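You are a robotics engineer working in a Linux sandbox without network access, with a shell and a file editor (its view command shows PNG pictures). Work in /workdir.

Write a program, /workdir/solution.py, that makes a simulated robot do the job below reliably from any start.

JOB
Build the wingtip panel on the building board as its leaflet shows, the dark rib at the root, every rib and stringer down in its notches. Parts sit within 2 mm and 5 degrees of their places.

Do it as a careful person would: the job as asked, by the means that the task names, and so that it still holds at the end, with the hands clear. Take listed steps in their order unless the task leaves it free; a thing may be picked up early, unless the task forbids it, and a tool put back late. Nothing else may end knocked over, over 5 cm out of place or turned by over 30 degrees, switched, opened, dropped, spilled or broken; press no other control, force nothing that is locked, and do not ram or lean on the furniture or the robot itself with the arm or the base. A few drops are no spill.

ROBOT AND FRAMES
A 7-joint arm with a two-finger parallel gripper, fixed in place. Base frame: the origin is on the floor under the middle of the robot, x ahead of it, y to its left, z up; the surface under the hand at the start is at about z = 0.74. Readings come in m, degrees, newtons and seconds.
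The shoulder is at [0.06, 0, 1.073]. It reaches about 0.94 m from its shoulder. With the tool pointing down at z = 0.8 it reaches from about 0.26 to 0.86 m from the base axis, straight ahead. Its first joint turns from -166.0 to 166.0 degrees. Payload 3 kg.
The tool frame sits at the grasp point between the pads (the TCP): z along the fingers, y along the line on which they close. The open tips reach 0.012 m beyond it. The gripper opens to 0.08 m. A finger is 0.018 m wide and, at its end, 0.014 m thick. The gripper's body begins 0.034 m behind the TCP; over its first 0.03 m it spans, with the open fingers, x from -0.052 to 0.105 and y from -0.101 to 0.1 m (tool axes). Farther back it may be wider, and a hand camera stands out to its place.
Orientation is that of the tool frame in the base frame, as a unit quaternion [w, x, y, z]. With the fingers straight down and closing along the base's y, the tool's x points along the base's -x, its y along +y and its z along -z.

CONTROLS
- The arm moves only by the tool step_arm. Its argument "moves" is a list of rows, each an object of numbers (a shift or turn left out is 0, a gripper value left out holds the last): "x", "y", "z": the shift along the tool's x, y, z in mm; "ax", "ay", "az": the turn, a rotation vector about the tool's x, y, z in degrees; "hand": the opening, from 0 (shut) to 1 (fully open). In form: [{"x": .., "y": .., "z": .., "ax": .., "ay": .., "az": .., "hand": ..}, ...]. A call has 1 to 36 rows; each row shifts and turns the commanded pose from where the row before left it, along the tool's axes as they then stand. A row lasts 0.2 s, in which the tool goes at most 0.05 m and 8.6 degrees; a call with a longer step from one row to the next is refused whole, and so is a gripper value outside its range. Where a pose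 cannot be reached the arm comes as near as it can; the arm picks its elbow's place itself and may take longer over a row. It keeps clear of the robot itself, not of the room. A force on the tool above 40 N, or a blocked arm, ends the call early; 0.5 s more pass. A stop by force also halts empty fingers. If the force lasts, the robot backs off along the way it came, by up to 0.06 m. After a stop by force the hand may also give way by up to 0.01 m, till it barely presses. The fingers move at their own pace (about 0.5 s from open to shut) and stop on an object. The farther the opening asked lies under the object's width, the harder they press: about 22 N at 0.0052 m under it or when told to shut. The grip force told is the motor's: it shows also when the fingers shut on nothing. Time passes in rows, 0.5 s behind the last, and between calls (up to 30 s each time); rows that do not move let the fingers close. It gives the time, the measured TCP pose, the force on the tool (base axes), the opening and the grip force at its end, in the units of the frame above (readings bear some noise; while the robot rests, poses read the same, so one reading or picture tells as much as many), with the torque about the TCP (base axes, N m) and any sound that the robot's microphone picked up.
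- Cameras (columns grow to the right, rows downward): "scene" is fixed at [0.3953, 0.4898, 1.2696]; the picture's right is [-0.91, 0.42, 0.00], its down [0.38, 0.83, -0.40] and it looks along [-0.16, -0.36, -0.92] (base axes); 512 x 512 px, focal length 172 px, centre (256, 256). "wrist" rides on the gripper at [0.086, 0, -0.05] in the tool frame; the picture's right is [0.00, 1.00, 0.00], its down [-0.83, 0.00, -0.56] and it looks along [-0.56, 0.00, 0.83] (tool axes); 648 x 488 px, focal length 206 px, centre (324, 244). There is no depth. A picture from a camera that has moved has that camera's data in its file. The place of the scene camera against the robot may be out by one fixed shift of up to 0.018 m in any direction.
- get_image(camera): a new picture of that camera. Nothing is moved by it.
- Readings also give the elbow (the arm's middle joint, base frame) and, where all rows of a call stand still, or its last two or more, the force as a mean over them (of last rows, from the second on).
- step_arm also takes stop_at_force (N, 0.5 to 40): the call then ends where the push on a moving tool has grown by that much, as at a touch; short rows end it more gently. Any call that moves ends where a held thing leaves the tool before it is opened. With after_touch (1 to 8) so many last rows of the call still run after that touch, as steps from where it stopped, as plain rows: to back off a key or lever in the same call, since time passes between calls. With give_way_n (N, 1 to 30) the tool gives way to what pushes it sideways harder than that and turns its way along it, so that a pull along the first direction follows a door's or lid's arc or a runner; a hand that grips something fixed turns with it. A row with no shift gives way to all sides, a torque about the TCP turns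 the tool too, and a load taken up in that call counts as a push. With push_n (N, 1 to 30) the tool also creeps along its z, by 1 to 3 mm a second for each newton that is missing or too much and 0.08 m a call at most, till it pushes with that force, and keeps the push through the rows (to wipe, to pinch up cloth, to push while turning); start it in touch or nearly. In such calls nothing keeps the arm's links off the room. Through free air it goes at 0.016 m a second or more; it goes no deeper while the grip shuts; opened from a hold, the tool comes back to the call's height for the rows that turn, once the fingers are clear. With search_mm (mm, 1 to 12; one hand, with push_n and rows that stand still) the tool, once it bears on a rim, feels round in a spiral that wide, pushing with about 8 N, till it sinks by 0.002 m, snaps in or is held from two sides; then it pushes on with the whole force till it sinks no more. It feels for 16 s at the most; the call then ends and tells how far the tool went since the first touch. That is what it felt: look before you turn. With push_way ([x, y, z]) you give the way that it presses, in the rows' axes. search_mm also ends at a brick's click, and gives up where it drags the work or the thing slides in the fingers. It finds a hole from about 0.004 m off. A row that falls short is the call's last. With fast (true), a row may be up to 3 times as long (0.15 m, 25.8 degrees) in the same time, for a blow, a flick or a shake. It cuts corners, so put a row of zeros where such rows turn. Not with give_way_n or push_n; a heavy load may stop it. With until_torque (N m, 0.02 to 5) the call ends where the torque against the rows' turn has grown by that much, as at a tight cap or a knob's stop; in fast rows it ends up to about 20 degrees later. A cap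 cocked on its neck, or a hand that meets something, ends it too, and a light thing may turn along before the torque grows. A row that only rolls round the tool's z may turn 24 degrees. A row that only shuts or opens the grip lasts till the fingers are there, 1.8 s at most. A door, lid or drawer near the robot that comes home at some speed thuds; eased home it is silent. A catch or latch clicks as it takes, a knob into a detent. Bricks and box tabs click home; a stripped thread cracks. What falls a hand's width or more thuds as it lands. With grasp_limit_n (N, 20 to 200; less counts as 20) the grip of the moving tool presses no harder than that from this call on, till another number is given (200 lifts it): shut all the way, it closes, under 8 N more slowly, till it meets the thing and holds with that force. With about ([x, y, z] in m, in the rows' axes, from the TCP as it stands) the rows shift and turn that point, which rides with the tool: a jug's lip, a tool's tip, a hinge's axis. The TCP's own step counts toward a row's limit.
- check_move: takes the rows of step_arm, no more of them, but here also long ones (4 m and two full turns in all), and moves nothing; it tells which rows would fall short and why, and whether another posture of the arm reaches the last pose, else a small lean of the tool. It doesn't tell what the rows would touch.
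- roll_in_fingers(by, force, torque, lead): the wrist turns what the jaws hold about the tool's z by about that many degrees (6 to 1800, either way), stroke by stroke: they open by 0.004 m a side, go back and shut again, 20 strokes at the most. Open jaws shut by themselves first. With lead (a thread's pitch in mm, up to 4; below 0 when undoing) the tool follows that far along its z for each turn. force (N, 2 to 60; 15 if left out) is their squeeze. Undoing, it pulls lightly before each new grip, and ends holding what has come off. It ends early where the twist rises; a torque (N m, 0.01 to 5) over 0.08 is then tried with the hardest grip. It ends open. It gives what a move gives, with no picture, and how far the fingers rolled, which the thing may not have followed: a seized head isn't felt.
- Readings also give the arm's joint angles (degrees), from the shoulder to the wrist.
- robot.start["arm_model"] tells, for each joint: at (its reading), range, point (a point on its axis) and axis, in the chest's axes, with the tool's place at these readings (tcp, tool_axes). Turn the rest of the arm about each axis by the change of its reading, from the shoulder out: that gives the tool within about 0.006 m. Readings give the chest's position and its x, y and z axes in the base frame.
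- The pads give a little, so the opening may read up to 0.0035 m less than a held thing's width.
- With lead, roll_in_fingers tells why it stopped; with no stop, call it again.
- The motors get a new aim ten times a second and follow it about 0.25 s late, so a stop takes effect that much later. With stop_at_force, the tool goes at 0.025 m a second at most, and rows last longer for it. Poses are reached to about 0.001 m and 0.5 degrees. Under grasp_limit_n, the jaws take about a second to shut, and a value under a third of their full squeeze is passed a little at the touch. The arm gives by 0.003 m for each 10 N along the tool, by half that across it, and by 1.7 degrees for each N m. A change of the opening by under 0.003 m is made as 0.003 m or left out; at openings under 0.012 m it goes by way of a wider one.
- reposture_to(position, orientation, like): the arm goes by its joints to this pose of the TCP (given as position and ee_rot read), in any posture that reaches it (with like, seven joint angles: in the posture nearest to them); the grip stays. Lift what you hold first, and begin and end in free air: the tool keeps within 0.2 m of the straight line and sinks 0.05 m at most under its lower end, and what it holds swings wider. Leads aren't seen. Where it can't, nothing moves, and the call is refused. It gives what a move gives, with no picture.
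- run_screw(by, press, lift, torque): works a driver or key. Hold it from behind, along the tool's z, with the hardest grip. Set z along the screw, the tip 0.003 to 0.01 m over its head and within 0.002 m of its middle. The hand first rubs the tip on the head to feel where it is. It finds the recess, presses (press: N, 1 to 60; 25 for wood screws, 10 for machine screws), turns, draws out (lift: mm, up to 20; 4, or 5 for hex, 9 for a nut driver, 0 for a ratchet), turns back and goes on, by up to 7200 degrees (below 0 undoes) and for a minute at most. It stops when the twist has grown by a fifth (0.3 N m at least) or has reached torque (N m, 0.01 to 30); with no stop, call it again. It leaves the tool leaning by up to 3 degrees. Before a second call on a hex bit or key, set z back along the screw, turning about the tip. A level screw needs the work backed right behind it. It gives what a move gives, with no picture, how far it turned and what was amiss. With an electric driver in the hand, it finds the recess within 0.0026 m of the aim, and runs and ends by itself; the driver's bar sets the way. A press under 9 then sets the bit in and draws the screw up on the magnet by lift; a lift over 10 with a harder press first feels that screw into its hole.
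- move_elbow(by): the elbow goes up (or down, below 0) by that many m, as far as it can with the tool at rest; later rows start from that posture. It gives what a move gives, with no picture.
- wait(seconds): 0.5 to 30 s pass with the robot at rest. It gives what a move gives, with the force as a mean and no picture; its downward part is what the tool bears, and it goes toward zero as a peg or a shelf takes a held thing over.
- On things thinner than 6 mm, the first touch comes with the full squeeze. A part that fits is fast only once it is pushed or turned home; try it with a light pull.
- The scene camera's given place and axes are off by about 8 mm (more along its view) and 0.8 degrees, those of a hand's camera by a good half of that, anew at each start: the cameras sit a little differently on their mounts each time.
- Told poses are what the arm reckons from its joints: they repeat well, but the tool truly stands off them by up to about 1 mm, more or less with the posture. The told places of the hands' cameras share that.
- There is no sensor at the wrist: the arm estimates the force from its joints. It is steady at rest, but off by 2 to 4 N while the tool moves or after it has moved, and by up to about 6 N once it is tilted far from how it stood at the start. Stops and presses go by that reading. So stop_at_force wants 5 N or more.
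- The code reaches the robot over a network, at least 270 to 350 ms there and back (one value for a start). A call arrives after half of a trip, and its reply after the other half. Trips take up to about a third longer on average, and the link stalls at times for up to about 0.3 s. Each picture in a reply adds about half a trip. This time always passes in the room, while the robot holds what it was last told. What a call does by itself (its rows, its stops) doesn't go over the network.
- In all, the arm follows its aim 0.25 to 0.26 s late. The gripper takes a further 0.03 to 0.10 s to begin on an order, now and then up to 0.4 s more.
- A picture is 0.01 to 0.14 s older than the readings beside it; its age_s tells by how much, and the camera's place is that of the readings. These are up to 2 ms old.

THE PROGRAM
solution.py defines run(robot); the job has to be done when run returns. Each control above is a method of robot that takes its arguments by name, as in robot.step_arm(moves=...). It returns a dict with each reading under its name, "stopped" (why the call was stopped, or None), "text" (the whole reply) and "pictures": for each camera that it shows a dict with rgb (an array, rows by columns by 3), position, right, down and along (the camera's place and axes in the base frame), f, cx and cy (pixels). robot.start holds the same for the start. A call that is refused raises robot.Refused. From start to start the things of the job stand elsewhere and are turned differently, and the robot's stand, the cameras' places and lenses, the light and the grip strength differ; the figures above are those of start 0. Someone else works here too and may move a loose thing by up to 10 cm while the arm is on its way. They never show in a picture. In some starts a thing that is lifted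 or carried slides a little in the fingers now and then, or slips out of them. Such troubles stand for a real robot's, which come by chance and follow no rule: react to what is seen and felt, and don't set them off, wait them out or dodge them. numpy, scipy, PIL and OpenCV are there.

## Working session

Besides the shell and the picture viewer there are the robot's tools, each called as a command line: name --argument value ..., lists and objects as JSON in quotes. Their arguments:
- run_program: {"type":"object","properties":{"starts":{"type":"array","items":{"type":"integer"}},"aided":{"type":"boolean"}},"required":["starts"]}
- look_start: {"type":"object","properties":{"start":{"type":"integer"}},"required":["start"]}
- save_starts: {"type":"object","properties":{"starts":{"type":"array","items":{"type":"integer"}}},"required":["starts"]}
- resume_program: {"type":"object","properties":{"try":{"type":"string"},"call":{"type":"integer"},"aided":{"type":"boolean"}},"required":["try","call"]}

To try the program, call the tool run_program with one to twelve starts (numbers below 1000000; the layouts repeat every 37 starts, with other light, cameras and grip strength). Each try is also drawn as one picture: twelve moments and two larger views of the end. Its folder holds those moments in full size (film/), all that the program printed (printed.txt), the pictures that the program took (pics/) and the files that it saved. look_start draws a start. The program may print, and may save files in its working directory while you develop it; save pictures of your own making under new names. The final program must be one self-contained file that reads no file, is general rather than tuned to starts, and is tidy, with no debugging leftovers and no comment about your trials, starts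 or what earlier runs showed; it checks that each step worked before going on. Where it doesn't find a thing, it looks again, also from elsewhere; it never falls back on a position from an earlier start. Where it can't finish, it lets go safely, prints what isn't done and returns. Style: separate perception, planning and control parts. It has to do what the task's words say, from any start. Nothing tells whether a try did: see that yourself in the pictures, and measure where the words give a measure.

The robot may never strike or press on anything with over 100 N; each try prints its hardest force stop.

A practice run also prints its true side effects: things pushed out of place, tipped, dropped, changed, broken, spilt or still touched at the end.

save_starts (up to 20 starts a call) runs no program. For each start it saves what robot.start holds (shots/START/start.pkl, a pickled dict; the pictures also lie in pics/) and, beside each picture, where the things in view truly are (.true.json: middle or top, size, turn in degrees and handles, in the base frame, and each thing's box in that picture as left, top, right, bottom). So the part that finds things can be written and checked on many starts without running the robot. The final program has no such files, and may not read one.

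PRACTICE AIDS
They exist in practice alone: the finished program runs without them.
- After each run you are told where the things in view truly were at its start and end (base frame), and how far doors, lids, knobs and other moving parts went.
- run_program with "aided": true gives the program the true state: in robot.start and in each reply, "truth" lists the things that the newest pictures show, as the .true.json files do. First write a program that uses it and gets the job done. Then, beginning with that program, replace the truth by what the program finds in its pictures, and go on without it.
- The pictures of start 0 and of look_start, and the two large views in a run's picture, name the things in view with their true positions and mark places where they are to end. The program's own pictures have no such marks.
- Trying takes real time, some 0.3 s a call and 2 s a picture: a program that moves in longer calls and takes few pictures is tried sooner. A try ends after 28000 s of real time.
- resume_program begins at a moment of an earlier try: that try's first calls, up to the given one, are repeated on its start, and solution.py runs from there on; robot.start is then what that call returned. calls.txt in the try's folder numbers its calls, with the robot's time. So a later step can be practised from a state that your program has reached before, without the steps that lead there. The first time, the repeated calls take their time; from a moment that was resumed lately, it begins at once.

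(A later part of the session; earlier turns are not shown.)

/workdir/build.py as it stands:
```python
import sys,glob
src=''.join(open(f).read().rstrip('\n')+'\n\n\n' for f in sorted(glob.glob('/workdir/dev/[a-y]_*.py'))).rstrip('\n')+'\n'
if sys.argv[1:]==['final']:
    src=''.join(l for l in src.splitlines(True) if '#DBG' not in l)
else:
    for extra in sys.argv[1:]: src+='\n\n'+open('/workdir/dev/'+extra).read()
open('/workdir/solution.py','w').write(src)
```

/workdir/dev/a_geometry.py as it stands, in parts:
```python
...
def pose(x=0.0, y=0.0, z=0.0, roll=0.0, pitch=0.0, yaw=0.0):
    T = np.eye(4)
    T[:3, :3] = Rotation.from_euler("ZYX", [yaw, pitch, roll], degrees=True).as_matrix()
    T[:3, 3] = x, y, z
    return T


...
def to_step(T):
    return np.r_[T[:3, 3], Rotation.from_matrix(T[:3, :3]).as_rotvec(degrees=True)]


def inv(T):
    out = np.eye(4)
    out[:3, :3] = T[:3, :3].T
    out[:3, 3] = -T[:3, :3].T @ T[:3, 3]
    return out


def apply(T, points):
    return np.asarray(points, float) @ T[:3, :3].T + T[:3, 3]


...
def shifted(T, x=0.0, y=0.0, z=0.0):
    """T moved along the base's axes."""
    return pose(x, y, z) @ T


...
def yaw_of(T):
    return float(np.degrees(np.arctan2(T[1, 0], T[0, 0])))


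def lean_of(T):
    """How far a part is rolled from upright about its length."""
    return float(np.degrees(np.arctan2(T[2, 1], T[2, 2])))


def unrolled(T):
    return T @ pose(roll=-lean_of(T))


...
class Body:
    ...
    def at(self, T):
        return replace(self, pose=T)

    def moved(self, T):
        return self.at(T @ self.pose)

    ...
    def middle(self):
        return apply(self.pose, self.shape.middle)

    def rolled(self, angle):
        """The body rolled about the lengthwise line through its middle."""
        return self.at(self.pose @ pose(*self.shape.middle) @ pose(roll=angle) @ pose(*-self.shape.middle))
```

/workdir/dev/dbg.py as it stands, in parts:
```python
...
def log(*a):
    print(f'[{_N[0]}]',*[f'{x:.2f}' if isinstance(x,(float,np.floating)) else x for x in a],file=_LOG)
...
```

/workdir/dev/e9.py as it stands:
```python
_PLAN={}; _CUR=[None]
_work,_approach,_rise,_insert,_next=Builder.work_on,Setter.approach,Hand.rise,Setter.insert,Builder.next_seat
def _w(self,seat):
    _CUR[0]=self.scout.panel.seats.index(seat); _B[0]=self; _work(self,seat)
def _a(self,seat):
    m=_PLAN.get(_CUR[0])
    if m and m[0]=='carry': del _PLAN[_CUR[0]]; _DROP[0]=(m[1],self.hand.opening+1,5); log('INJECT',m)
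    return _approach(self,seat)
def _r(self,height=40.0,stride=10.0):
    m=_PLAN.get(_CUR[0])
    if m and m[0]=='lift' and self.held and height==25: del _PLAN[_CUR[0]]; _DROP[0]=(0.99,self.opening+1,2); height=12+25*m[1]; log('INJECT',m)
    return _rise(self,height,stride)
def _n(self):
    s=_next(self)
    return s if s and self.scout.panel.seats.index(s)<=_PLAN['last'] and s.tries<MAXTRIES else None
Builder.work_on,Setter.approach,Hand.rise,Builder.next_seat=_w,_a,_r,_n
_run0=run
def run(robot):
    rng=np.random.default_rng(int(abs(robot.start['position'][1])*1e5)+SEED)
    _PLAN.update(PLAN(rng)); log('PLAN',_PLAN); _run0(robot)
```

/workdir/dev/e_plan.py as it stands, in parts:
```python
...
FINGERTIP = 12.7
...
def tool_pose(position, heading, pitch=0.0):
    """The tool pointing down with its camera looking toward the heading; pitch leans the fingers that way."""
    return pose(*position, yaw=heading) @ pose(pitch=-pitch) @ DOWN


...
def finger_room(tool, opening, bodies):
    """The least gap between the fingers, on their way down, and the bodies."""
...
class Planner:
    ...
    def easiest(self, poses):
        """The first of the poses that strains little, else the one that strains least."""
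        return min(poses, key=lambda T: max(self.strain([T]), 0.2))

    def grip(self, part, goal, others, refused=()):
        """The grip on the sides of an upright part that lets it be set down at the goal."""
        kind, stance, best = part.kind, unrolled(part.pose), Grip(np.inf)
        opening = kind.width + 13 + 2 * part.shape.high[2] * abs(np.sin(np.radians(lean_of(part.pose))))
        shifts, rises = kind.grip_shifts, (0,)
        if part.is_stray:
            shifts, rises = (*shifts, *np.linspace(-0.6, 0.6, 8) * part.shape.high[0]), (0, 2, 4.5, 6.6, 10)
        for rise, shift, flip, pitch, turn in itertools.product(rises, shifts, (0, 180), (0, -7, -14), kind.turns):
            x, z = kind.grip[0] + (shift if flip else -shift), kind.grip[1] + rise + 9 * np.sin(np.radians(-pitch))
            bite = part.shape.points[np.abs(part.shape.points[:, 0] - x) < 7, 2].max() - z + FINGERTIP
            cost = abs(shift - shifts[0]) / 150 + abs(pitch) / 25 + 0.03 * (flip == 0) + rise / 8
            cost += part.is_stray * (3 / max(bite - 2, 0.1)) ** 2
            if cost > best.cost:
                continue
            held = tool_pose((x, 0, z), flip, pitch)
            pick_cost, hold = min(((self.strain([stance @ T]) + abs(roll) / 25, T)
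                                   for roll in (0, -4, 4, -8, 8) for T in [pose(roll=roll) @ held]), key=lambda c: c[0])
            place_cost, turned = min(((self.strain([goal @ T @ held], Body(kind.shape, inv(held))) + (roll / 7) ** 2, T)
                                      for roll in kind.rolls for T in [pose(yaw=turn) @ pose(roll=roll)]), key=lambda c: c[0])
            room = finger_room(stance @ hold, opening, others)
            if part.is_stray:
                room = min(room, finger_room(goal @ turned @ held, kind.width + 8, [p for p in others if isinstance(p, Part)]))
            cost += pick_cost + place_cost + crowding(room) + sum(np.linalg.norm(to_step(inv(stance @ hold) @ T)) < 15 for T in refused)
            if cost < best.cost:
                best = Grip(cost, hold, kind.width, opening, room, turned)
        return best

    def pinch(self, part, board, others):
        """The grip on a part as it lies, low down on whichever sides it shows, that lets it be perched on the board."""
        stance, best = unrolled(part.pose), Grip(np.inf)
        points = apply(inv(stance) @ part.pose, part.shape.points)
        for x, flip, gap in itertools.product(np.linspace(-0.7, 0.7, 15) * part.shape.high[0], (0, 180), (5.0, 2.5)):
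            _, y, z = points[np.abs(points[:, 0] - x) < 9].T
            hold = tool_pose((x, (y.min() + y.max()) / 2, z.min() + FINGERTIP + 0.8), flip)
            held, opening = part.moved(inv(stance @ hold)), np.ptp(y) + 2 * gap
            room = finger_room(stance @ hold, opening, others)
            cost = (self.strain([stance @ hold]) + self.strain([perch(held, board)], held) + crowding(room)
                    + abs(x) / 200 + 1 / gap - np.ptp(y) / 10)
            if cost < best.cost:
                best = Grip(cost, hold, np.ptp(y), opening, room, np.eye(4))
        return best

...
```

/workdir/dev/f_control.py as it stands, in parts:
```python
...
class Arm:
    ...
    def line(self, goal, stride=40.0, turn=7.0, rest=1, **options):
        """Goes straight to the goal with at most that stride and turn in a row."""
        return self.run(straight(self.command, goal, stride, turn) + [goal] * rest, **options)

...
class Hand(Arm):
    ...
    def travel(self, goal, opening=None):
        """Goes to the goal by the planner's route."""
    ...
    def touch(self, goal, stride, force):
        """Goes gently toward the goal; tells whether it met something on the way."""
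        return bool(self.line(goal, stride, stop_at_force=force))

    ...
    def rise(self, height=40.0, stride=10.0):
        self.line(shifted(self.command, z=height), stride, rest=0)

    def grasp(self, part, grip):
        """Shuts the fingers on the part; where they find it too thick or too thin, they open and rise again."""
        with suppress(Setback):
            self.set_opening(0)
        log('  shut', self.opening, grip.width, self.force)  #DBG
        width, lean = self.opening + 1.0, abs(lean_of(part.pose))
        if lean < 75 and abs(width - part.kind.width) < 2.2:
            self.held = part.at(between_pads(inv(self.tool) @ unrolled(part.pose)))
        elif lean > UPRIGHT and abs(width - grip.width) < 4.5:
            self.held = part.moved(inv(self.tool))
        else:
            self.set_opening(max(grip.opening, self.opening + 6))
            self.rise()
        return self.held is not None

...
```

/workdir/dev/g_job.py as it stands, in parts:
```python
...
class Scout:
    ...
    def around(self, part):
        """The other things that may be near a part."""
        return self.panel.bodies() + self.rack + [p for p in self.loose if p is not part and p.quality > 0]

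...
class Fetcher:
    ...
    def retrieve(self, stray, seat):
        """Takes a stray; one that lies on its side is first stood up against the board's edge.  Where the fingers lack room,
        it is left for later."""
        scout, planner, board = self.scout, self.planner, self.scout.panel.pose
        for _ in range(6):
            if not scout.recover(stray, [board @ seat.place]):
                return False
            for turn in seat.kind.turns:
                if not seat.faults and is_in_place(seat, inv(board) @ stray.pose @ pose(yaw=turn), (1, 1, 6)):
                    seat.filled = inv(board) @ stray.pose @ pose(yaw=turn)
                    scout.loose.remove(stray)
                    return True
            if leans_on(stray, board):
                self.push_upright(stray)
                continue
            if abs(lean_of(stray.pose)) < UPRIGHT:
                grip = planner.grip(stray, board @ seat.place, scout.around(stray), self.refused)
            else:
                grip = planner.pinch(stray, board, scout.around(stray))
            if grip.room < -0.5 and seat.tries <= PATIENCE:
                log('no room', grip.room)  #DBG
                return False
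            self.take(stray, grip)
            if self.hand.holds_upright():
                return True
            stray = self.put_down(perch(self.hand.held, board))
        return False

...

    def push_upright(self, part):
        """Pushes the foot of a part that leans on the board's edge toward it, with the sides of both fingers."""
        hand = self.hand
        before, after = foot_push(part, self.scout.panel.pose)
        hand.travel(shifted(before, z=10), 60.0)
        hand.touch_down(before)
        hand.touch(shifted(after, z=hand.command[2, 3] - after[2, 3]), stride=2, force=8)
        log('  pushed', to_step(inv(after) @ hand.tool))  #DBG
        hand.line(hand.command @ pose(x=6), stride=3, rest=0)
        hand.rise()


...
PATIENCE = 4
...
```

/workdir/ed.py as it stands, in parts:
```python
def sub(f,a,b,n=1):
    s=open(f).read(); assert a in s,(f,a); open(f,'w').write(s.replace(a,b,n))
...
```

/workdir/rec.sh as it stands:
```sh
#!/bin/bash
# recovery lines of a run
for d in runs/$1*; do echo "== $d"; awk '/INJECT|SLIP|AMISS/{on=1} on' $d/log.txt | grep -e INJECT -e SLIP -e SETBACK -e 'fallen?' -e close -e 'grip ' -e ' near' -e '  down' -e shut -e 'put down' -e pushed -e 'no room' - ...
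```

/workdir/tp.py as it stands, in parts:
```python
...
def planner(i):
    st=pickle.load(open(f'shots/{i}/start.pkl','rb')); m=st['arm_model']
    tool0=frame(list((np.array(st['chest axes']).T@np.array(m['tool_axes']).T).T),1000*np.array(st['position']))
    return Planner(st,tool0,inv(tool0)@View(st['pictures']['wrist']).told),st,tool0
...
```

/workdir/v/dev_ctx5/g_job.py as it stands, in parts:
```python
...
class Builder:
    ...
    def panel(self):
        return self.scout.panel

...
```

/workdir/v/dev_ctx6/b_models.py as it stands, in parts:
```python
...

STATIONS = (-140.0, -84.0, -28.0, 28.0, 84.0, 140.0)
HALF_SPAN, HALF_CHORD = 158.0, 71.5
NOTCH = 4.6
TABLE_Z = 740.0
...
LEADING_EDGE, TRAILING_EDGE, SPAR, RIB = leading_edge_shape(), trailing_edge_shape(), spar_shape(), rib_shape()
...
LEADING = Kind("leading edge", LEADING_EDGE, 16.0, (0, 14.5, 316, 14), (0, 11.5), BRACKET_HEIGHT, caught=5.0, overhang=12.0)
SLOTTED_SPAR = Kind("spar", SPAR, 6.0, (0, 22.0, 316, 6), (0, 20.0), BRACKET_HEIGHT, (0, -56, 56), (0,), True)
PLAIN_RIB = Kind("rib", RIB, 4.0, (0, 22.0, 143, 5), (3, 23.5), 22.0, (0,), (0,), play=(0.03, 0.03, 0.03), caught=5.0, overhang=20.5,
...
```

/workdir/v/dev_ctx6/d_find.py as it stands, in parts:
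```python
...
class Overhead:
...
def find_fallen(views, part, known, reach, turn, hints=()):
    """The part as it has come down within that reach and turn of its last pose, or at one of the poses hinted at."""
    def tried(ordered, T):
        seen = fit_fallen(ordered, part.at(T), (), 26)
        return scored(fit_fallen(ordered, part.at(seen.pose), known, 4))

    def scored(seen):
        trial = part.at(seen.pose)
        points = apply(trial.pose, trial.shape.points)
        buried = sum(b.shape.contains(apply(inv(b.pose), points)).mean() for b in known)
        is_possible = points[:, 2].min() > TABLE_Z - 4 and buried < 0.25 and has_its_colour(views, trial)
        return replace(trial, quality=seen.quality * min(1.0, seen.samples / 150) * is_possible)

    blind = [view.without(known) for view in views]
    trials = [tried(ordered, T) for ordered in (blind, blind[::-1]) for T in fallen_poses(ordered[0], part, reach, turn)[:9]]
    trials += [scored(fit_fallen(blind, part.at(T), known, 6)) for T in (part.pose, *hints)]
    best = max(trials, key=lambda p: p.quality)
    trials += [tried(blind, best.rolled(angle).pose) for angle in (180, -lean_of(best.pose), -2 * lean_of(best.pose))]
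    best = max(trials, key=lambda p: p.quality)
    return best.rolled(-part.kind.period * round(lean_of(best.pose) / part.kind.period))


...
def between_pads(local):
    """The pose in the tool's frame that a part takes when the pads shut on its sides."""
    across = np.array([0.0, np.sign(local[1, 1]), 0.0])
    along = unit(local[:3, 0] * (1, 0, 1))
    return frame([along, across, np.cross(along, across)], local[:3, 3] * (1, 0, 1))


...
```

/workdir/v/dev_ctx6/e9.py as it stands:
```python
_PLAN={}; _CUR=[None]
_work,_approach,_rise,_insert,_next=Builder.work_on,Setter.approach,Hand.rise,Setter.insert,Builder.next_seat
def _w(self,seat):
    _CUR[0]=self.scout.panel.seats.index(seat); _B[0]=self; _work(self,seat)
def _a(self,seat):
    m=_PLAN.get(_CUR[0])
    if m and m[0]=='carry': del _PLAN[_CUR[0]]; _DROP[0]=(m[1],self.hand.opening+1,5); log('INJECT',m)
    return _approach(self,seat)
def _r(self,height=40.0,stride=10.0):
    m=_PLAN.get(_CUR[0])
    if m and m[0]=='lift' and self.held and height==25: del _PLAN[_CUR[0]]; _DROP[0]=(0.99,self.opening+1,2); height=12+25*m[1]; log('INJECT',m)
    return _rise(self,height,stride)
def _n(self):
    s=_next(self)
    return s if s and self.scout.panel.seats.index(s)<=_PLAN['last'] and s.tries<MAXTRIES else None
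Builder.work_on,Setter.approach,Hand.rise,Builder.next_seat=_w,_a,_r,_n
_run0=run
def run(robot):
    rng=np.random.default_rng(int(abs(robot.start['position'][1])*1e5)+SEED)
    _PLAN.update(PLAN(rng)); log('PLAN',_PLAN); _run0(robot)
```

```bash
cd /workdir && f() { grep -v -e follow -e filled -e INSPECT -e align -e ' hold' -e slid -e 'stop:' -e DOWN -e stuck runs/037_start$1/log.txt | awk -v a=$2 -v b=$3 '{n=substr($1,2,length($1)-2)+0} n>=a&&n<=b' | sed 's/  */ /g; s/np.float..//g' | cut -c1-105; }; echo 8; f 8 60 100;  grep -A8 'SETBACK the spar has' runs/037_start8/log.txt | sed 's/  */ /g' | cut -c1-100; echo 9; f 9 70 135; echo 10; grep -e 'SLIP' runs/037_start10/log.txt | cut -c1-60; f 10 165 260
```

```text
8
[64] sits (0, 0) [-0.33 -0.19 1.13 -0.01 0.01 0. ]
[71] ===== leading edge at x 0, y 73 mm
[71] grip 1.53 [ 0. 0. 11.5 0. -0. 180. ] [0. 0. 0. 3. 0. 0.] 29.30 11.11
[73] near [ 0.91 -0.81 0.06 -0.09 0.03 0.02] 0.88 0.83 245.60
[75] down [ 0.52 -0.05 0.46 -0.17 -0.08 -0.13] [ 2.2 -1.2 3. ]
[76] shut 14.80 16.00 [ 2.1 -1.2 2.8]
[78] HOLD [ 0.05 0.16 0.26 -0.78 0.03 0.02] 0.91 0.84 14.80
[78] INJECT ('carry', 0.6087474222577679)
[80] SETBACK the leading edge has slipped out of the fingers
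[80] SLIP at [382.6 460. 812.4] [60.14 54.18 56.72]
[80] ===== leading edge at x 0, y 73 mm
[84] fallen? 30 leading edge [395.72 423.68 771.25] -10.65 -0.37 0.73
[88] close [396.02 423.67 771.55] -10.52 -0.31 2.86 0.78 0.76
[88] grip 1.28 [ 0. 0. 11.5 0. -0. 180. ] [0. 0. 0. 3. 0. 0.] 29.21 4.66
[90] near [ 0.16 -0.27 -0.27 -0.11 0.03 -0.12] 0.86 0.87 240.40
[92] down [ 0.03 0.54 0.59 -0.07 0.05 -0.08] [ 0.8 -0.1 1. ]
[93] shut 14.80 16.00 [ 0.8 -0.1 0.9]
[95] HOLD [ 0.18 0.1 0.31 -0.88 0.07 0.09] 0.86 0.72 14.80
[362] SETBACK the spar has slipped out of the fingers
[362] SLIP at [503.9 235.4 821.7] [305.56 -15.47 65.79]
[362] ===== spar at x 0, y 19 mm
[366] fallen? 30 spar [501.63 205.23 758.65] 43.92 0.35 0.42
[370] fallen? 110 spar [506.42 201.75 762.79] 43.95 -114.56 0.91
[374] close [506.66 201.47 762.37] 43.89 -112.59 0.43 0.94 0.88
[374] no room -1.40
[374] SETBACK the fallen spar is not to be had
[374] ===== spar at x 0, y 19 mm
9
[71] down [0.62 0.04 0.29 0.1 0.1 0.03] [0.2 0.2 0.7]
[72] shut 15.20 16.00 [0.3 0.2 0.9]
[74] HOLD [ 0.28 0.35 0.81 -0.08 0. 0.08] 0.51 0.57 15.20
[74] INJECT ('carry', 0.11231363185419913)
[76] SETBACK the leading edge has slipped out of the fingers
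[76] SLIP at [574.1 -81. 812.2] [207.07 28.04 56.46]
[76] ===== leading edge at x 0, y 73 mm
[80] fallen? 30 leading edge [599.41 -70.6 766.38] -5.40 152.70 0.29
[84] fallen? 110 leading edge [ 558.17 -149.11 759.57] -0.53 -153.17 0.87
[88] close [ 558.45 -149.2 760.3 ] -0.62 -150.35 -0.06 0.90 0.86
[88] grip -1.06 [ 0. 5.63 -0.21 0. -0. 180. ] [0. 0. 0. 0. 0. 0.] 31.45 13.97
[90] near [-0.18 -0.15 0.36 -0.14 0.08 -0. ] 0.94 0.91 319.55
[93] down [ 0.01 0.14 1.9 0.11 -0.23 -0.08] [0.6 0.2 0.4]
[94] shut 15.50 21.45 [0.1 0.2 1.4]
[96] SETBACK the fingers did not close on the leading edge
[96] ===== leading edge at x 0, y 73 mm
[100] fallen? 30 leading edge [ 558.57 -154.9 761.47] -0.54 -149.77 0.86
[104] close [ 558.49 -154.93 760.69] -0.55 -150.40 -0.06 0.87 0.79
[104] grip -0.99 [ 0. 5.62 -0.22 0. -0. 180. ] [0. 0. 0. 0. 0. 0.] 31.44 8.33
[106] near [-0.22 0.04 0.59 -0.03 0.06 -0.02] 0.94 0.89 317.10
[109] down [ 0.01 0.05 1.91 0.11 -0. 0.13] [-0.6 -1.1 0.7]
[110] shut 15.20 21.44 [ 0.9 -0.2 0.6]
[112] SETBACK the fingers did not close on the leading edge
[112] ===== leading edge at x 0, y 73 mm
[116] fallen? 30 leading edge [ 558.7 -157.77 760.42] -0.65 -149.62 0.88
[120] close [ 558.98 -157.78 760.54] -0.65 -150.33 -0.07 0.90 0.84
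[120] grip -0.97 [ 0. 5.63 -0.21 0. -0. 180. ] [0. 0. 0. 0. 0. 0.] 31.45 5.53
[122] near [-0.23 -0.2 0.27 -0.1 0.04 -0.02] 0.94 0.90 321.85
[125] down [-0.28 -0.04 1.94 -0.11 0.14 -0.09] [ 0.3 -0.5 0.6]
[126] shut 15.20 21.45 [-0.5 1.3 2.5]
[128] SETBACK the fingers did not close on the leading edge
[128] ===== spar at x 0, y 19 mm
[134] scan [ 565.98 -309.75 754. ]
[134] found spar [ 579.25 -319.08 740.44] 3.90 [-0.02 0.07] 0.85
[134] found stringer [ 558.52 -227.96 754.32] 0.38 [0.22 0.09] 0.88
[134] found leading edge [ 558.39 -157.53 741.33] 179.40 [-0.55 0.11] 0.58
[134] found stringer [ 558.62 -195.32 755.41] 0.36 [ 0.17 -0.03] 0.75
[134] grip 0.03 [ 0. 0. 20. 0. -0. 0.] [ 0. 0. 0. 0. 0. 180.] 19.01 60.71
10
[29] SLIP at [605.5 329.5 811.9] [190.42   9.47  55.9 ]
[132] SLIP at [604.4 407.8 813.4] [137.01  65.6   57.27]
[192] SLIP at [578.3 272.3 821.7] [210.46 -50.28  65.37]
[212] SLIP at [556.1 258.7 818. ] [203.88 -75.46  61.65]
[168] sits (0, 0) [ 0.84 -0.4 4.78 0.04 -1.35 -0.2 ]
[176] sits (0, 0) [-0.15 0.28 4.76 0.28 -0.19 0.05]
[183] ===== spar at x 0, y 19 mm
[183] grip 0.03 [ 0. 0. 20. 0. -0. 0.] [ 0. 0. 0. 0. 0. 180.] 19.06 8.51
[185] near [-1.18 0.17 0.42 0.08 0.04 0.01] 0.93 0.91 242.30
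[187] down [-0.12 -0.03 0.36 0.05 -0.04 0.14] [ 0.6 -0.5 0. ]
[188] shut 5.80 6.00 [ 0.5 -0.6 0.3]
[190] HOLD [0.24 0.24 0.37 0.04 0.12 0.48] 0.85 0.68 5.80
[190] INJECT ('carry', 0.4630716686281643)
[192] SETBACK the spar has slipped out of the fingers
[192] SLIP at [578.3 272.3 821.7] [210.46 -50.28 65.37]
[192] ===== spar at x 0, y 19 mm
[196] fallen? 30 spar [593.76 287.33 766.4 ] 71.54 -74.46 0.22
[200] fallen? 110 spar [585.91 227.91 744.3 ] 63.93 -93.65 0.85
[204] close [585.66 227.62 743.88] 63.98 -90.40 0.01 0.80 0.72
[204] grip -1.81 [ 0. 11. 10.35 0. -0. 0. ] [0. 0. 0. 0. 0. 0.] 32.04 28.43
[206] near [-0.25 -0.05 0.12 -0.02 0.01 0.07] 0.96 0.90 249.78
[209] down [ 0.07 0.24 1.55 -0.12 0.14 -0.04] [ 0.9 -0.4 0.6]
[210] shut 21.20 22.04 [ 0.9 -0.4 0.8]
[212] SETBACK the spar has slipped out of the fingers
[212] SLIP at [556.1 258.7 818. ] [203.88 -75.46 61.65]
[212] ===== spar at x 0, y 19 mm
[216] fallen? 30 spar [565.92 248.49 744.14] 54.83 -90.05 0.90
[220] close [566.04 248.63 743.97] 54.82 -90.33 0.07 0.81 0.80
[220] grip -1.81 [ 0. 11. 10.37 0. -0. 0. ] [0. 0. 0. 0. 0. 0.] 32.03 6.18
[222] near [-0.23 0.19 -0.03 -0.11 0.03 0.07] 0.96 0.91 252.25
[225] down [-0.19 0.19 1.92 0. -0.01 -0.13] [-1.2 -0.7 0.1]
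[226] shut 20.90 22.03 [-1.2 -0.7 0.2]
[229] put down [ 0.08 0.04 -0.58 0.01 -0.08 -0.22]
[235] fallen? 30 spar [379.9 369.63 743.53] -43.76 -87.17 0.88
[239] close [380.05 369.96 743.76] -43.87 -89.65 0.04 0.77 0.77
[239] no room -5.00
[239] SETBACK the fallen spar is not to be had
[239] ===== spar at x 0, y 19 mm
[243] fallen? 30 spar [379.56 369.64 744.06] -43.78 -88.49 0.89
[247] close [380.2 369.59 743.63] -43.85 -89.56 0.04 0.77 0.75
[247] no room -5.00
[247] SETBACK the fallen spar is not to be had
[247] ===== spar at x 0, y 19 mm
[251] fallen? 30 spar [379.69 369.6 743.92] -43.78 -85.57 0.88
[255] close [380. 369.88 743.51] -43.93 -89.44 0.08 0.76 0.73
[255] grip 13.99 [ 0. 11. 10.5 0. -0. 180. ] [0. 0. 0. 0. 0. 0.] 32.06 -5.00
[257] near [ 0.12 0.33 -0.65 -0.07 -0.14 0.18] 0.91 0.82 253.50
[260] down [ 0.27 -0.66 -15.53 0.26 0.12 -0. ] [ 0.5 -0.5 0.2]
```

```bash
cd /workdir && cat > /tmp/e.py <<'EOF'
from ed import *
sub(D,'''    best = max(trials, key=lambda p: p.quality)
    return best.rolled(''','''    best = max(trials, key=lambda p: p.quality)
    if part.shape is not RIB:
        trials += [tried(blind, best.pose @ pose(side * RIB_PITCH)) for side in (-1, 1)]
    best = max(trials, key=lambda p: p.quality)
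    return best.rolled(''')
sub(B,"STATIONS = (-140.0, -84.0, -28.0, 28.0, 84.0, 140.0)\n","RIB_PITCH = 56.0\nSTATIONS = [RIB_PITCH * (k - 2.5) for k in range(6)]\n")
sub(B,"(0, -56, 56), (0,), True)","(0, -56, 56), (0,), True, overhang=13.5)")
sub(F,'''        if lean < 75 and abs(width - part.kind.width) < 2.2:
            self.held = part.at(between_pads(inv(self.tool) @ unrolled(part.pose)))
''','''        if abs(lean - 90) > 15 and abs(width - part.kind.width) < 2.2:
            squared = part.rolled(180 * (lean > 90) - lean_of(part.pose)) if lean > 90 else part.at(unrolled(part.pose))
            self.held = part.at(between_pads(inv(self.tool) @ squared.pose))
''')
sub(F,"part.rolled(180 * (lean > 90) - lean_of","part.rolled(180 - lean_of")
sub(E,'''        return best


def target(''','''        return best

    def drag(self, part, board, others):
        """The tool's poses before and after its shut fingers draw a hemmed-in part over the table, if that frees it."""
        points = apply(part.pose, part.shape.points)
        ways = [side * unrolled(part.pose)[:3, 1] for side in (-1, 1)]
        room, away = max(((self.pinch(part.moved(pose(*30 * way)), board, others).room, way) for way in ways), key=lambda r: r[0])
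        top = np.r_[part.middle[:2], points[:, 2].max() + FINGERTIP]
        tools = [self.easiest([tool_pose(top + offset * away, yaw_of(part.pose) + turn) for turn in (90, -90)]) for offset in range(0, 12, 2)]
        tool = next((T for T in tools if finger_room(T, 0, others) > 1.5), None)
        if room > 2 and tool is not None and points[:, 2].min() < TABLE_Z + 4:
            return tool, shifted(tool, *30 * away)
        return None


def target(''')
sub(G,'''            if grip.room < -0.5 and seat.tries <= PATIENCE:
                log('no room', grip.room)  #DBG
                return False
''','''            if grip.room < -0.5:
                log('no room', grip.room)  #DBG
                if way := planner.drag(stray, board, scout.around(stray)):
                    self.drag_free(stray, *way)
                    continue
                if seat.tries <= PATIENCE:
                    return False
''')
sub(G,'''    def push_upright(self, part):''','''    def drag_free(self, part, before, after):
        hand = self.hand
        hand.travel(shifted(before, z=10), 0.0)
        if hand.touch(shifted(before, z=-4), stride=1, force=5):
            hand.line(shifted(after, z=hand.command[2, 3] - after[2, 3]), stride=4)
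            part.pose = after @ inv(before) @ part.pose
        log('  dragged', to_step(inv(after) @ hand.tool), hand.force)  #DBG
        hand.rise()

    def push_upright(self, part):''')
sub('/workdir/dev/e9.py',"    s=_next(self)\n","    for i in _PLAN.get('skip',()): self.scout.panel.seats[i].tries=99\n    s=_next(self)\n")
sub('/workdir/rec.sh',"-e pushed","-e pushed -e dragged -e pressed")
EOF
PYTHONPATH=. python3 /tmp/e.py && cat > dev/e9a.py <<'EOF'
SEED=3; MAXTRIES=7
def PLAN(rng):
    mode=lambda: ('carry',float(0.2+0.6*rng.random()))
    return {1:mode(),2:mode(),'last':2,'skip':(0,)}
EOF
python3 build.py e9a.py e9.py dbg.py
```

```text
(no output)
```

run_program --starts '[8,9,10,11,12,13]'

```text
start 8: the program ran to its end; ended at 353 s after 168 calls; force stops 1, the hardest at 40 N; side effects: none; picture: runs/038_start8/film.png
truly, at the start (base frame, m): building board middle [0.302, 0.465, 0.752], turned -46.0 degrees; leading edge strip middle [0.463, 0.315, 0.763], turned 45.0 degrees; trailing edge strip middle [0.495, 0.283, 0.759], turned 45.0 degrees; slotted spar middle [0.645, 0.225, 0.751], turned 47.0 degrees; dark root rib middle [0.036, 0.685, 0.763], turned -66.0 degrees; wing rib middle [0.008, 0.747, 0.763], turned -66.0 degrees; wing rib middle [-0.005, 0.779, 0.763], turned -66.0 degrees; wing rib middle [0.022, 0.716, 0.763], turned -66.0 degrees; wing rib middle [0.049, 0.654, 0.763], turned -66.0 degrees; wing rib middle [0.063, 0.623, 0.763], turned -66.0 degrees; square stringer middle [0.523, 0.255, 0.757], turned 45.0 degrees; square stringer middle [0.547, 0.231, 0.757], turned 45.0 degrees; leaflet middle [0.421, 0.679, 0.873], turned -49.0 degrees
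truly, at the end (base frame, m): building board middle [0.302, 0.465, 0.752], turned -46.0 degrees; leading edge strip middle [0.355, 0.517, 0.765], turned -46.0 degrees; trailing edge strip middle [0.495, 0.283, 0.759], turned 45.0 degrees; slotted spar middle [0.316, 0.479, 0.767], turned -46.0 degrees; dark root rib middle [0.036, 0.685, 0.763], turned -66.0 degrees; wing rib middle [0.008, 0.747, 0.763], turned -66.0 degrees; wing rib middle [-0.005, 0.779, 0.763], turned -66.0 degrees; wing rib middle [0.022, 0.716, 0.763], turned -66.0 degrees; wing rib middle [0.049, 0.654, 0.763], turned -66.0 degrees; wing rib middle [0.063, 0.623, 0.763], turned -66.0 degrees; square stringer middle [0.523, 0.255, 0.757], turned 45.0 degrees; square stringer middle [0.547, 0.231, 0.757], turned 45.0 degrees; leaflet middle [0.421, 0.679, 0.873], turned -49.0 degrees; strip rest middle [0.516, 0.262, 0.751], turned 45.0 degrees; rib holder middle [0.029, 0.701, 0.747], turned -66.0 degrees
the leading edge has slipped out of the fingers
the spar has slipped out of the fingers
not done: trailing edge at x 0, y -75 mm, dark rib at x -140, y 0 mm, rib at x -84, y 0 mm, rib at x -28, y 0 mm, rib at x 28, y 0 mm, rib at x 84, y 0 mm, rib at x 140, y 0 mm, stringer at x 0, y -21 mm, stringer at x 0, y 44 mm

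start 9: the program ran to its end; ended at 192 s after 106 calls; force stops 0; side effects: none; picture: runs/038_start9/film.png
truly, at the start (base frame, m): building board middle [0.562, 0.127, 0.752], turned -95.0 degrees; leading edge strip middle [0.558, -0.111, 0.763], turned 0.0 degrees; trailing edge strip middle [0.558, -0.156, 0.759], turned 0.0 degrees; slotted spar middle [0.579, -0.319, 0.751], turned -176.0 degrees; dark root rib middle [0.547, 0.474, 0.763], turned -78.0 degrees; wing rib middle [0.532, 0.541, 0.763], turned -78.0 degrees; wing rib middle [0.525, 0.574, 0.763], turned -78.0 degrees; wing rib middle [0.54, 0.507, 0.763], turned -78.0 degrees; wing rib middle [0.554, 0.441, 0.763], turned -78.0 degrees; wing rib middle [0.561, 0.408, 0.763], turned -78.0 degrees; square stringer middle [0.558, -0.196, 0.757], turned 0.0 degrees; square stringer middle [0.558, -0.229, 0.757], turned 0.0 degrees; leaflet middle [0.8, 0.13, 0.873], turned -89.0 degrees; rib holder middle [0.543, 0.491, 0.747], turned -78.0 degrees; strip rest middle [0.558, -0.186, 0.751], turned 0.0 degrees
truly, at the end (base frame, m): building board middle [0.562, 0.127, 0.752], turned -95.0 degrees; leading edge strip middle [0.636, 0.121, 0.765], turned -95.0 degrees; trailing edge strip middle [0.558, -0.156, 0.759], turned 0.0 degrees; slotted spar middle [0.582, 0.125, 0.767], turned -95.0 degrees; dark root rib middle [0.547, 0.474, 0.763], turned -78.0 degrees; wing rib middle [0.532, 0.541, 0.763], turned -78.0 degrees; wing rib middle [0.525, 0.574, 0.763], turned -78.0 degrees; wing rib middle [0.54, 0.507, 0.763], turned -78.0 degrees; wing rib middle [0.554, 0.441, 0.763], turned -78.0 degrees; wing rib middle [0.561, 0.408, 0.763], turned -78.0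 degrees; leaflet middle [0.8, 0.13, 0.873], turned -89.0 degrees; strip rest middle [0.558, -0.186, 0.751], turned 0.0 degrees; rib holder middle [0.543, 0.491, 0.747], turned -78.0 degrees
the leading edge has slipped out of the fingers
the spar has slipped out of the fingers
not done: trailing edge at x 0, y -75 mm, dark rib at x -140, y 0 mm, rib at x -84, y 0 mm, rib at x -28, y 0 mm, rib at x 28, y 0 mm, rib at x 84, y 0 mm, rib at x 140, y 0 mm, stringer at x 0, y -21 mm, stringer at x 0, y 44 mm

start 10: the program ran to its end; ended at 231 s after 115 calls; force stops 0; side effects: none; picture: runs/038_start10/film.png
truly, at the start (base frame, m): building board middle [0.461, 0.454, 0.752], turned -44.0 degrees; leading edge strip middle [0.686, 0.27, 0.763], turned 49.0 degrees; trailing edge strip middle [0.72, 0.241, 0.759], turned 49.0 degrees; slotted spar middle [0.802, 0.17, 0.765], turned 49.0 degrees; dark root rib middle [0.237, 0.699, 0.763], turned -31.0 degrees; wing rib middle [0.179, 0.735, 0.763], turned -31.0 degrees; wing rib middle [0.15, 0.752, 0.763], turned -31.0 degrees; wing rib middle [0.208, 0.717, 0.763], turned -31.0 degrees; wing rib middle [0.266, 0.682, 0.763], turned -31.0 degrees; wing rib middle [0.295, 0.664, 0.763], turned -31.0 degrees; square stringer middle [0.751, 0.214, 0.757], turned 49.0 degrees; square stringer middle [0.776, 0.193, 0.757], turned 49.0 degrees; leaflet middle [0.63, 0.645, 0.873], turned -40.0 degrees; strip rest middle [0.743, 0.221, 0.751], turned 49.0 degrees
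truly, at the end (base frame, m): building board middle [0.461, 0.454, 0.752], turned -44.0 degrees; leading edge strip middle [0.512, 0.507, 0.765], turned -44.0 degrees; trailing edge strip middle [0.72, 0.24, 0.759], turned 49.0 degrees; slotted spar middle [0.475, 0.469, 0.767], turned 136.0 degrees; dark root rib middle [0.237, 0.699, 0.763], turned -31.0 degrees; wing rib middle [0.179, 0.735, 0.763], turned -31.0 degrees; wing rib middle [0.15, 0.752, 0.763], turned -31.0 degrees; wing rib middle [0.208, 0.717, 0.763], turned -31.0 degrees; wing rib middle [0.266, 0.682, 0.763], turned -31.0 degrees; wing rib middle [0.295, 0.664, 0.763], turned -31.0 degrees; square stringer middle [0.751, 0.214, 0.757], turned 49.0 degrees; square stringer middle [0.776, 0.193, 0.757], turned 49.0 degrees; leaflet middle [0.63, 0.645, 0.873], turned -40.0 degrees; rib holder middle [0.223, 0.708, 0.747], turned -31.0 degrees; strip rest middle [0.743, 0.221, 0.751], turned 49.0 degrees
the leading edge has slipped out of the fingers
the spar has slipped out of the fingers
not done: trailing edge at x 0, y -75 mm, dark rib at x -140, y 0 mm, rib at x -84, y 0 mm, rib at x -28, y 0 mm, rib at x 28, y 0 mm, rib at x 84, y 0 mm, rib at x 140, y 0 mm, stringer at x 0, y -21 mm, stringer at x 0, y 44 mm

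start 11: the program ran to its end; ended at 286 s after 117 calls; force stops 0; side effects: none; picture: runs/038_start11/film.png
truly, at the start (base frame, m): building board middle [0.539, 0.515, 0.752], turned -47.0 degrees; leading edge strip middle [0.734, 0.328, 0.763], turned 36.0 degrees; trailing edge strip middle [0.761, 0.291, 0.759], turned 36.0 degrees; slotted spar middle [0.824, 0.204, 0.765], turned 36.0 degrees; dark root rib middle [0.304, 0.716, 0.763], turned -54.0 degrees; wing rib middle [0.264, 0.771, 0.763], turned -54.0 degrees; wing rib middle [0.244, 0.798, 0.763], turned -54.0 degrees; wing rib middle [0.284, 0.743, 0.763], turned -54.0 degrees; wing rib middle [0.324, 0.688, 0.763], turned -54.0 degrees; wing rib middle [0.344, 0.661, 0.763], turned -54.0 degrees; square stringer middle [0.784, 0.259, 0.757], turned 36.0 degrees; square stringer middle [0.804, 0.232, 0.757], turned 36.0 degrees
truly, at the end (base frame, m): building board middle [0.539, 0.515, 0.752], turned -47.0 degrees; leading edge strip middle [0.593, 0.566, 0.765], turned -47.0 degrees; trailing edge strip middle [0.761, 0.291, 0.759], turned 36.0 degrees; slotted spar middle [0.554, 0.529, 0.767], turned 133.0 degrees; dark root rib middle [0.304, 0.716, 0.763], turned -54.0 degrees; wing rib middle [0.264, 0.771, 0.763], turned -54.0 degrees; wing rib middle [0.244, 0.798, 0.763], turned -54.0 degrees; wing rib middle [0.284, 0.743, 0.763], turned -54.0 degrees; wing rib middle [0.324, 0.688, 0.763], turned -54.0 degrees; wing rib middle [0.344, 0.661, 0.763], turned -54.0 degrees; square stringer middle [0.784, 0.259, 0.757], turned 36.0 degrees; square stringer middle [0.804, 0.232, 0.757], turned 36.0 degrees; leaflet middle [0.731, 0.705, 0.873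], turned -45.0 degrees; rib holder middle [0.294, 0.73, 0.747], turned -54.0 degrees; strip rest middle [0.778, 0.267, 0.751], turned 36.0 degrees
the leading edge has slipped out of the fingers
the spar has slipped out of the fingers
not done: trailing edge at x 0, y -75 mm, dark rib at x -140, y 0 mm, rib at x -84, y 0 mm, rib at x -28, y 0 mm, rib at x 28, y 0 mm, rib at x 84, y 0 mm, rib at x 140, y 0 mm, stringer at x 0, y -21 mm, stringer at x 0, y 44 mm

start 12: the program ran to its end; ended at 1165 s after 405 calls; force stops 6, the hardest at 44 N; side effects: none; picture: runs/038_start12/film.png
truly, at the start (base frame, m): building board middle [0.388, 0.439, 0.752], turned 142.0 degrees; leading edge strip middle [0.627, 0.285, 0.763], turned 53.0 degrees; trailing edge strip middle [0.663, 0.258, 0.759], turned 53.0 degrees; slotted spar middle [0.749, 0.193, 0.765], turned 53.0 degrees; dark root rib middle [0.253, 0.744, 0.763], turned -41.0 degrees; wing rib middle [0.202, 0.789, 0.763], turned -41.0 degrees; wing rib middle [0.177, 0.812, 0.763], turned -41.0 degrees; wing rib middle [0.228, 0.767, 0.763], turned -41.0 degrees; wing rib middle [0.279, 0.722, 0.763], turned -41.0 degrees; wing rib middle [0.304, 0.699, 0.763], turned -41.0 degrees; square stringer middle [0.695, 0.234, 0.757], turned 53.0 degrees; square stringer middle [0.722, 0.214, 0.757], turned 53.0 degrees
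truly, at the end (base frame, m): building board middle [0.388, 0.439, 0.752], turned 142.0 degrees; leading edge strip middle [0.405, 0.237, 0.755], turned 70.0 degrees; trailing edge strip middle [0.663, 0.258, 0.759], turned 53.0 degrees; slotted spar middle [0.46, 0.526, 0.751], turned -38.0 degrees; dark root rib middle [0.253, 0.744, 0.763], turned -41.0 degrees; wing rib middle [0.202, 0.789, 0.763], turned -41.0 degrees; wing rib middle [0.177, 0.812, 0.763], turned -41.0 degrees; wing rib middle [0.228, 0.767, 0.763], turned -41.0 degrees; wing rib middle [0.279, 0.722, 0.763], turned -41.0 degrees; wing rib middle [0.304, 0.699, 0.763], turned -41.0 degrees; square stringer middle [0.695, 0.234, 0.757], turned 53.0 degrees; square stringer middle [0.722, 0.214, 0.757], turned 53.0 degrees; leaflet middle [0.603, 0.646, 0.873], turned -46.0 degrees; rib holder middle [0.241, 0.756, 0.747], turned -41.0 degrees; strip rest middle [0.687, 0.24, 0.751], turned 53.0 degrees
the leading edge has slipped out of the fingers
the leading edge is no longer where it was seen
no leading edge is to be seen
no leading edge is to be seen
the spar has slipped out of the fingers
the arm was stopped: stopped in row 3: the force on the tool passed its limit at 40 N (the readings are from after the stop); the commanded pose is now the measured one
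the arm was stopped: stopped in row 2: the force on the tool passed its limit at 44 N (the readings are from after the stop); the commanded pose is now the measured one
the arm was stopped: stopped in row 2: the force on the tool passed its limit at 41 N (the readings are from after the stop); the commanded pose is now the measured one
the arm was stopped: stopped in row 3: the force on the tool passed its limit at 42 N (the readings are from after the stop); the commanded pose is now the measured one
the arm was stopped: stopped in row 3: the force on the tool passed its limit at 40 N (the readings are from after the stop); the commanded pose is now the measured one
the arm was stopped: stopped in row 3: the force on the tool passed its limit at 42 N (the readings are from after the stop); the commanded pose is now the measured one
the panel is not built: the spar has slipped out of the fingers

start 13: the program ran to its end; ended at 217 s after 118 calls; force stops 0; side effects: none; picture: runs/038_start13/film.png
truly, at the start (base frame, m): building board middle [0.381, 0.504, 0.752], turned -49.0 degrees; leading edge strip middle [0.624, 0.367, 0.763], turned 56.0 degrees; trailing edge strip middle [0.661, 0.342, 0.759], turned 56.0 degrees; slotted spar middle [0.782, 0.329, 0.762], turned 55.0 degrees; dark root rib middle [0.157, 0.744, 0.763], turned -24.0 degrees; wing rib middle [0.095, 0.772, 0.763], turned -24.0 degrees; wing rib middle [0.063, 0.786, 0.763], turned -24.0 degrees; wing rib middle [0.126, 0.758, 0.763], turned -24.0 degrees; wing rib middle [0.188, 0.731, 0.763], turned -24.0 degrees; wing rib middle [0.219, 0.717, 0.763], turned -24.0 degrees; square stringer middle [0.694, 0.319, 0.757], turned 56.0 degrees; square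 stringer middle [0.721, 0.301, 0.757], turned 56.0 degrees; rib holder middle [0.141, 0.751, 0.747], turned -24.0 degrees
truly, at the end (base frame, m): building board middle [0.381, 0.504, 0.752], turned -49.0 degrees; leading edge strip middle [0.437, 0.552, 0.765], turned -49.0 degrees; trailing edge strip middle [0.661, 0.341, 0.759], turned 56.0 degrees; slotted spar middle [0.396, 0.517, 0.767], turned 131.0 degrees; dark root rib middle [0.157, 0.744, 0.763], turned -24.0 degrees; wing rib middle [0.095, 0.772, 0.763], turned -24.0 degrees; wing rib middle [0.063, 0.786, 0.763], turned -24.0 degrees; wing rib middle [0.126, 0.758, 0.763], turned -24.0 degrees; wing rib middle [0.188, 0.731, 0.763], turned -24.0 degrees; wing rib middle [0.219, 0.717, 0.763], turned -24.0 degrees; square stringer middle [0.694, 0.319, 0.757], turned 56.0 degrees; square stringer middle [0.721, 0.3, 0.757], turned 56.0 degrees; leaflet middle [0.546, 0.68, 0.873], turned -43.0 degrees; rib holder middle [0.141, 0.751, 0.747], turned -24.0 degrees; strip rest middle [0.686, 0.324, 0.751], turned 56.0 degrees
the leading edge has slipped out of the fingers
the spar has slipped out of the fingers
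not done: trailing edge at x 0, y -75 mm, dark rib at x -140, y 0 mm, rib at x -84, y 0 mm, rib at x -28, y 0 mm, rib at x 28, y 0 mm, rib at x 84, y 0 mm, rib at x 140, y 0 mm, stringer at x 0, y -21 mm, stringer at x 0, y 44 mm
```

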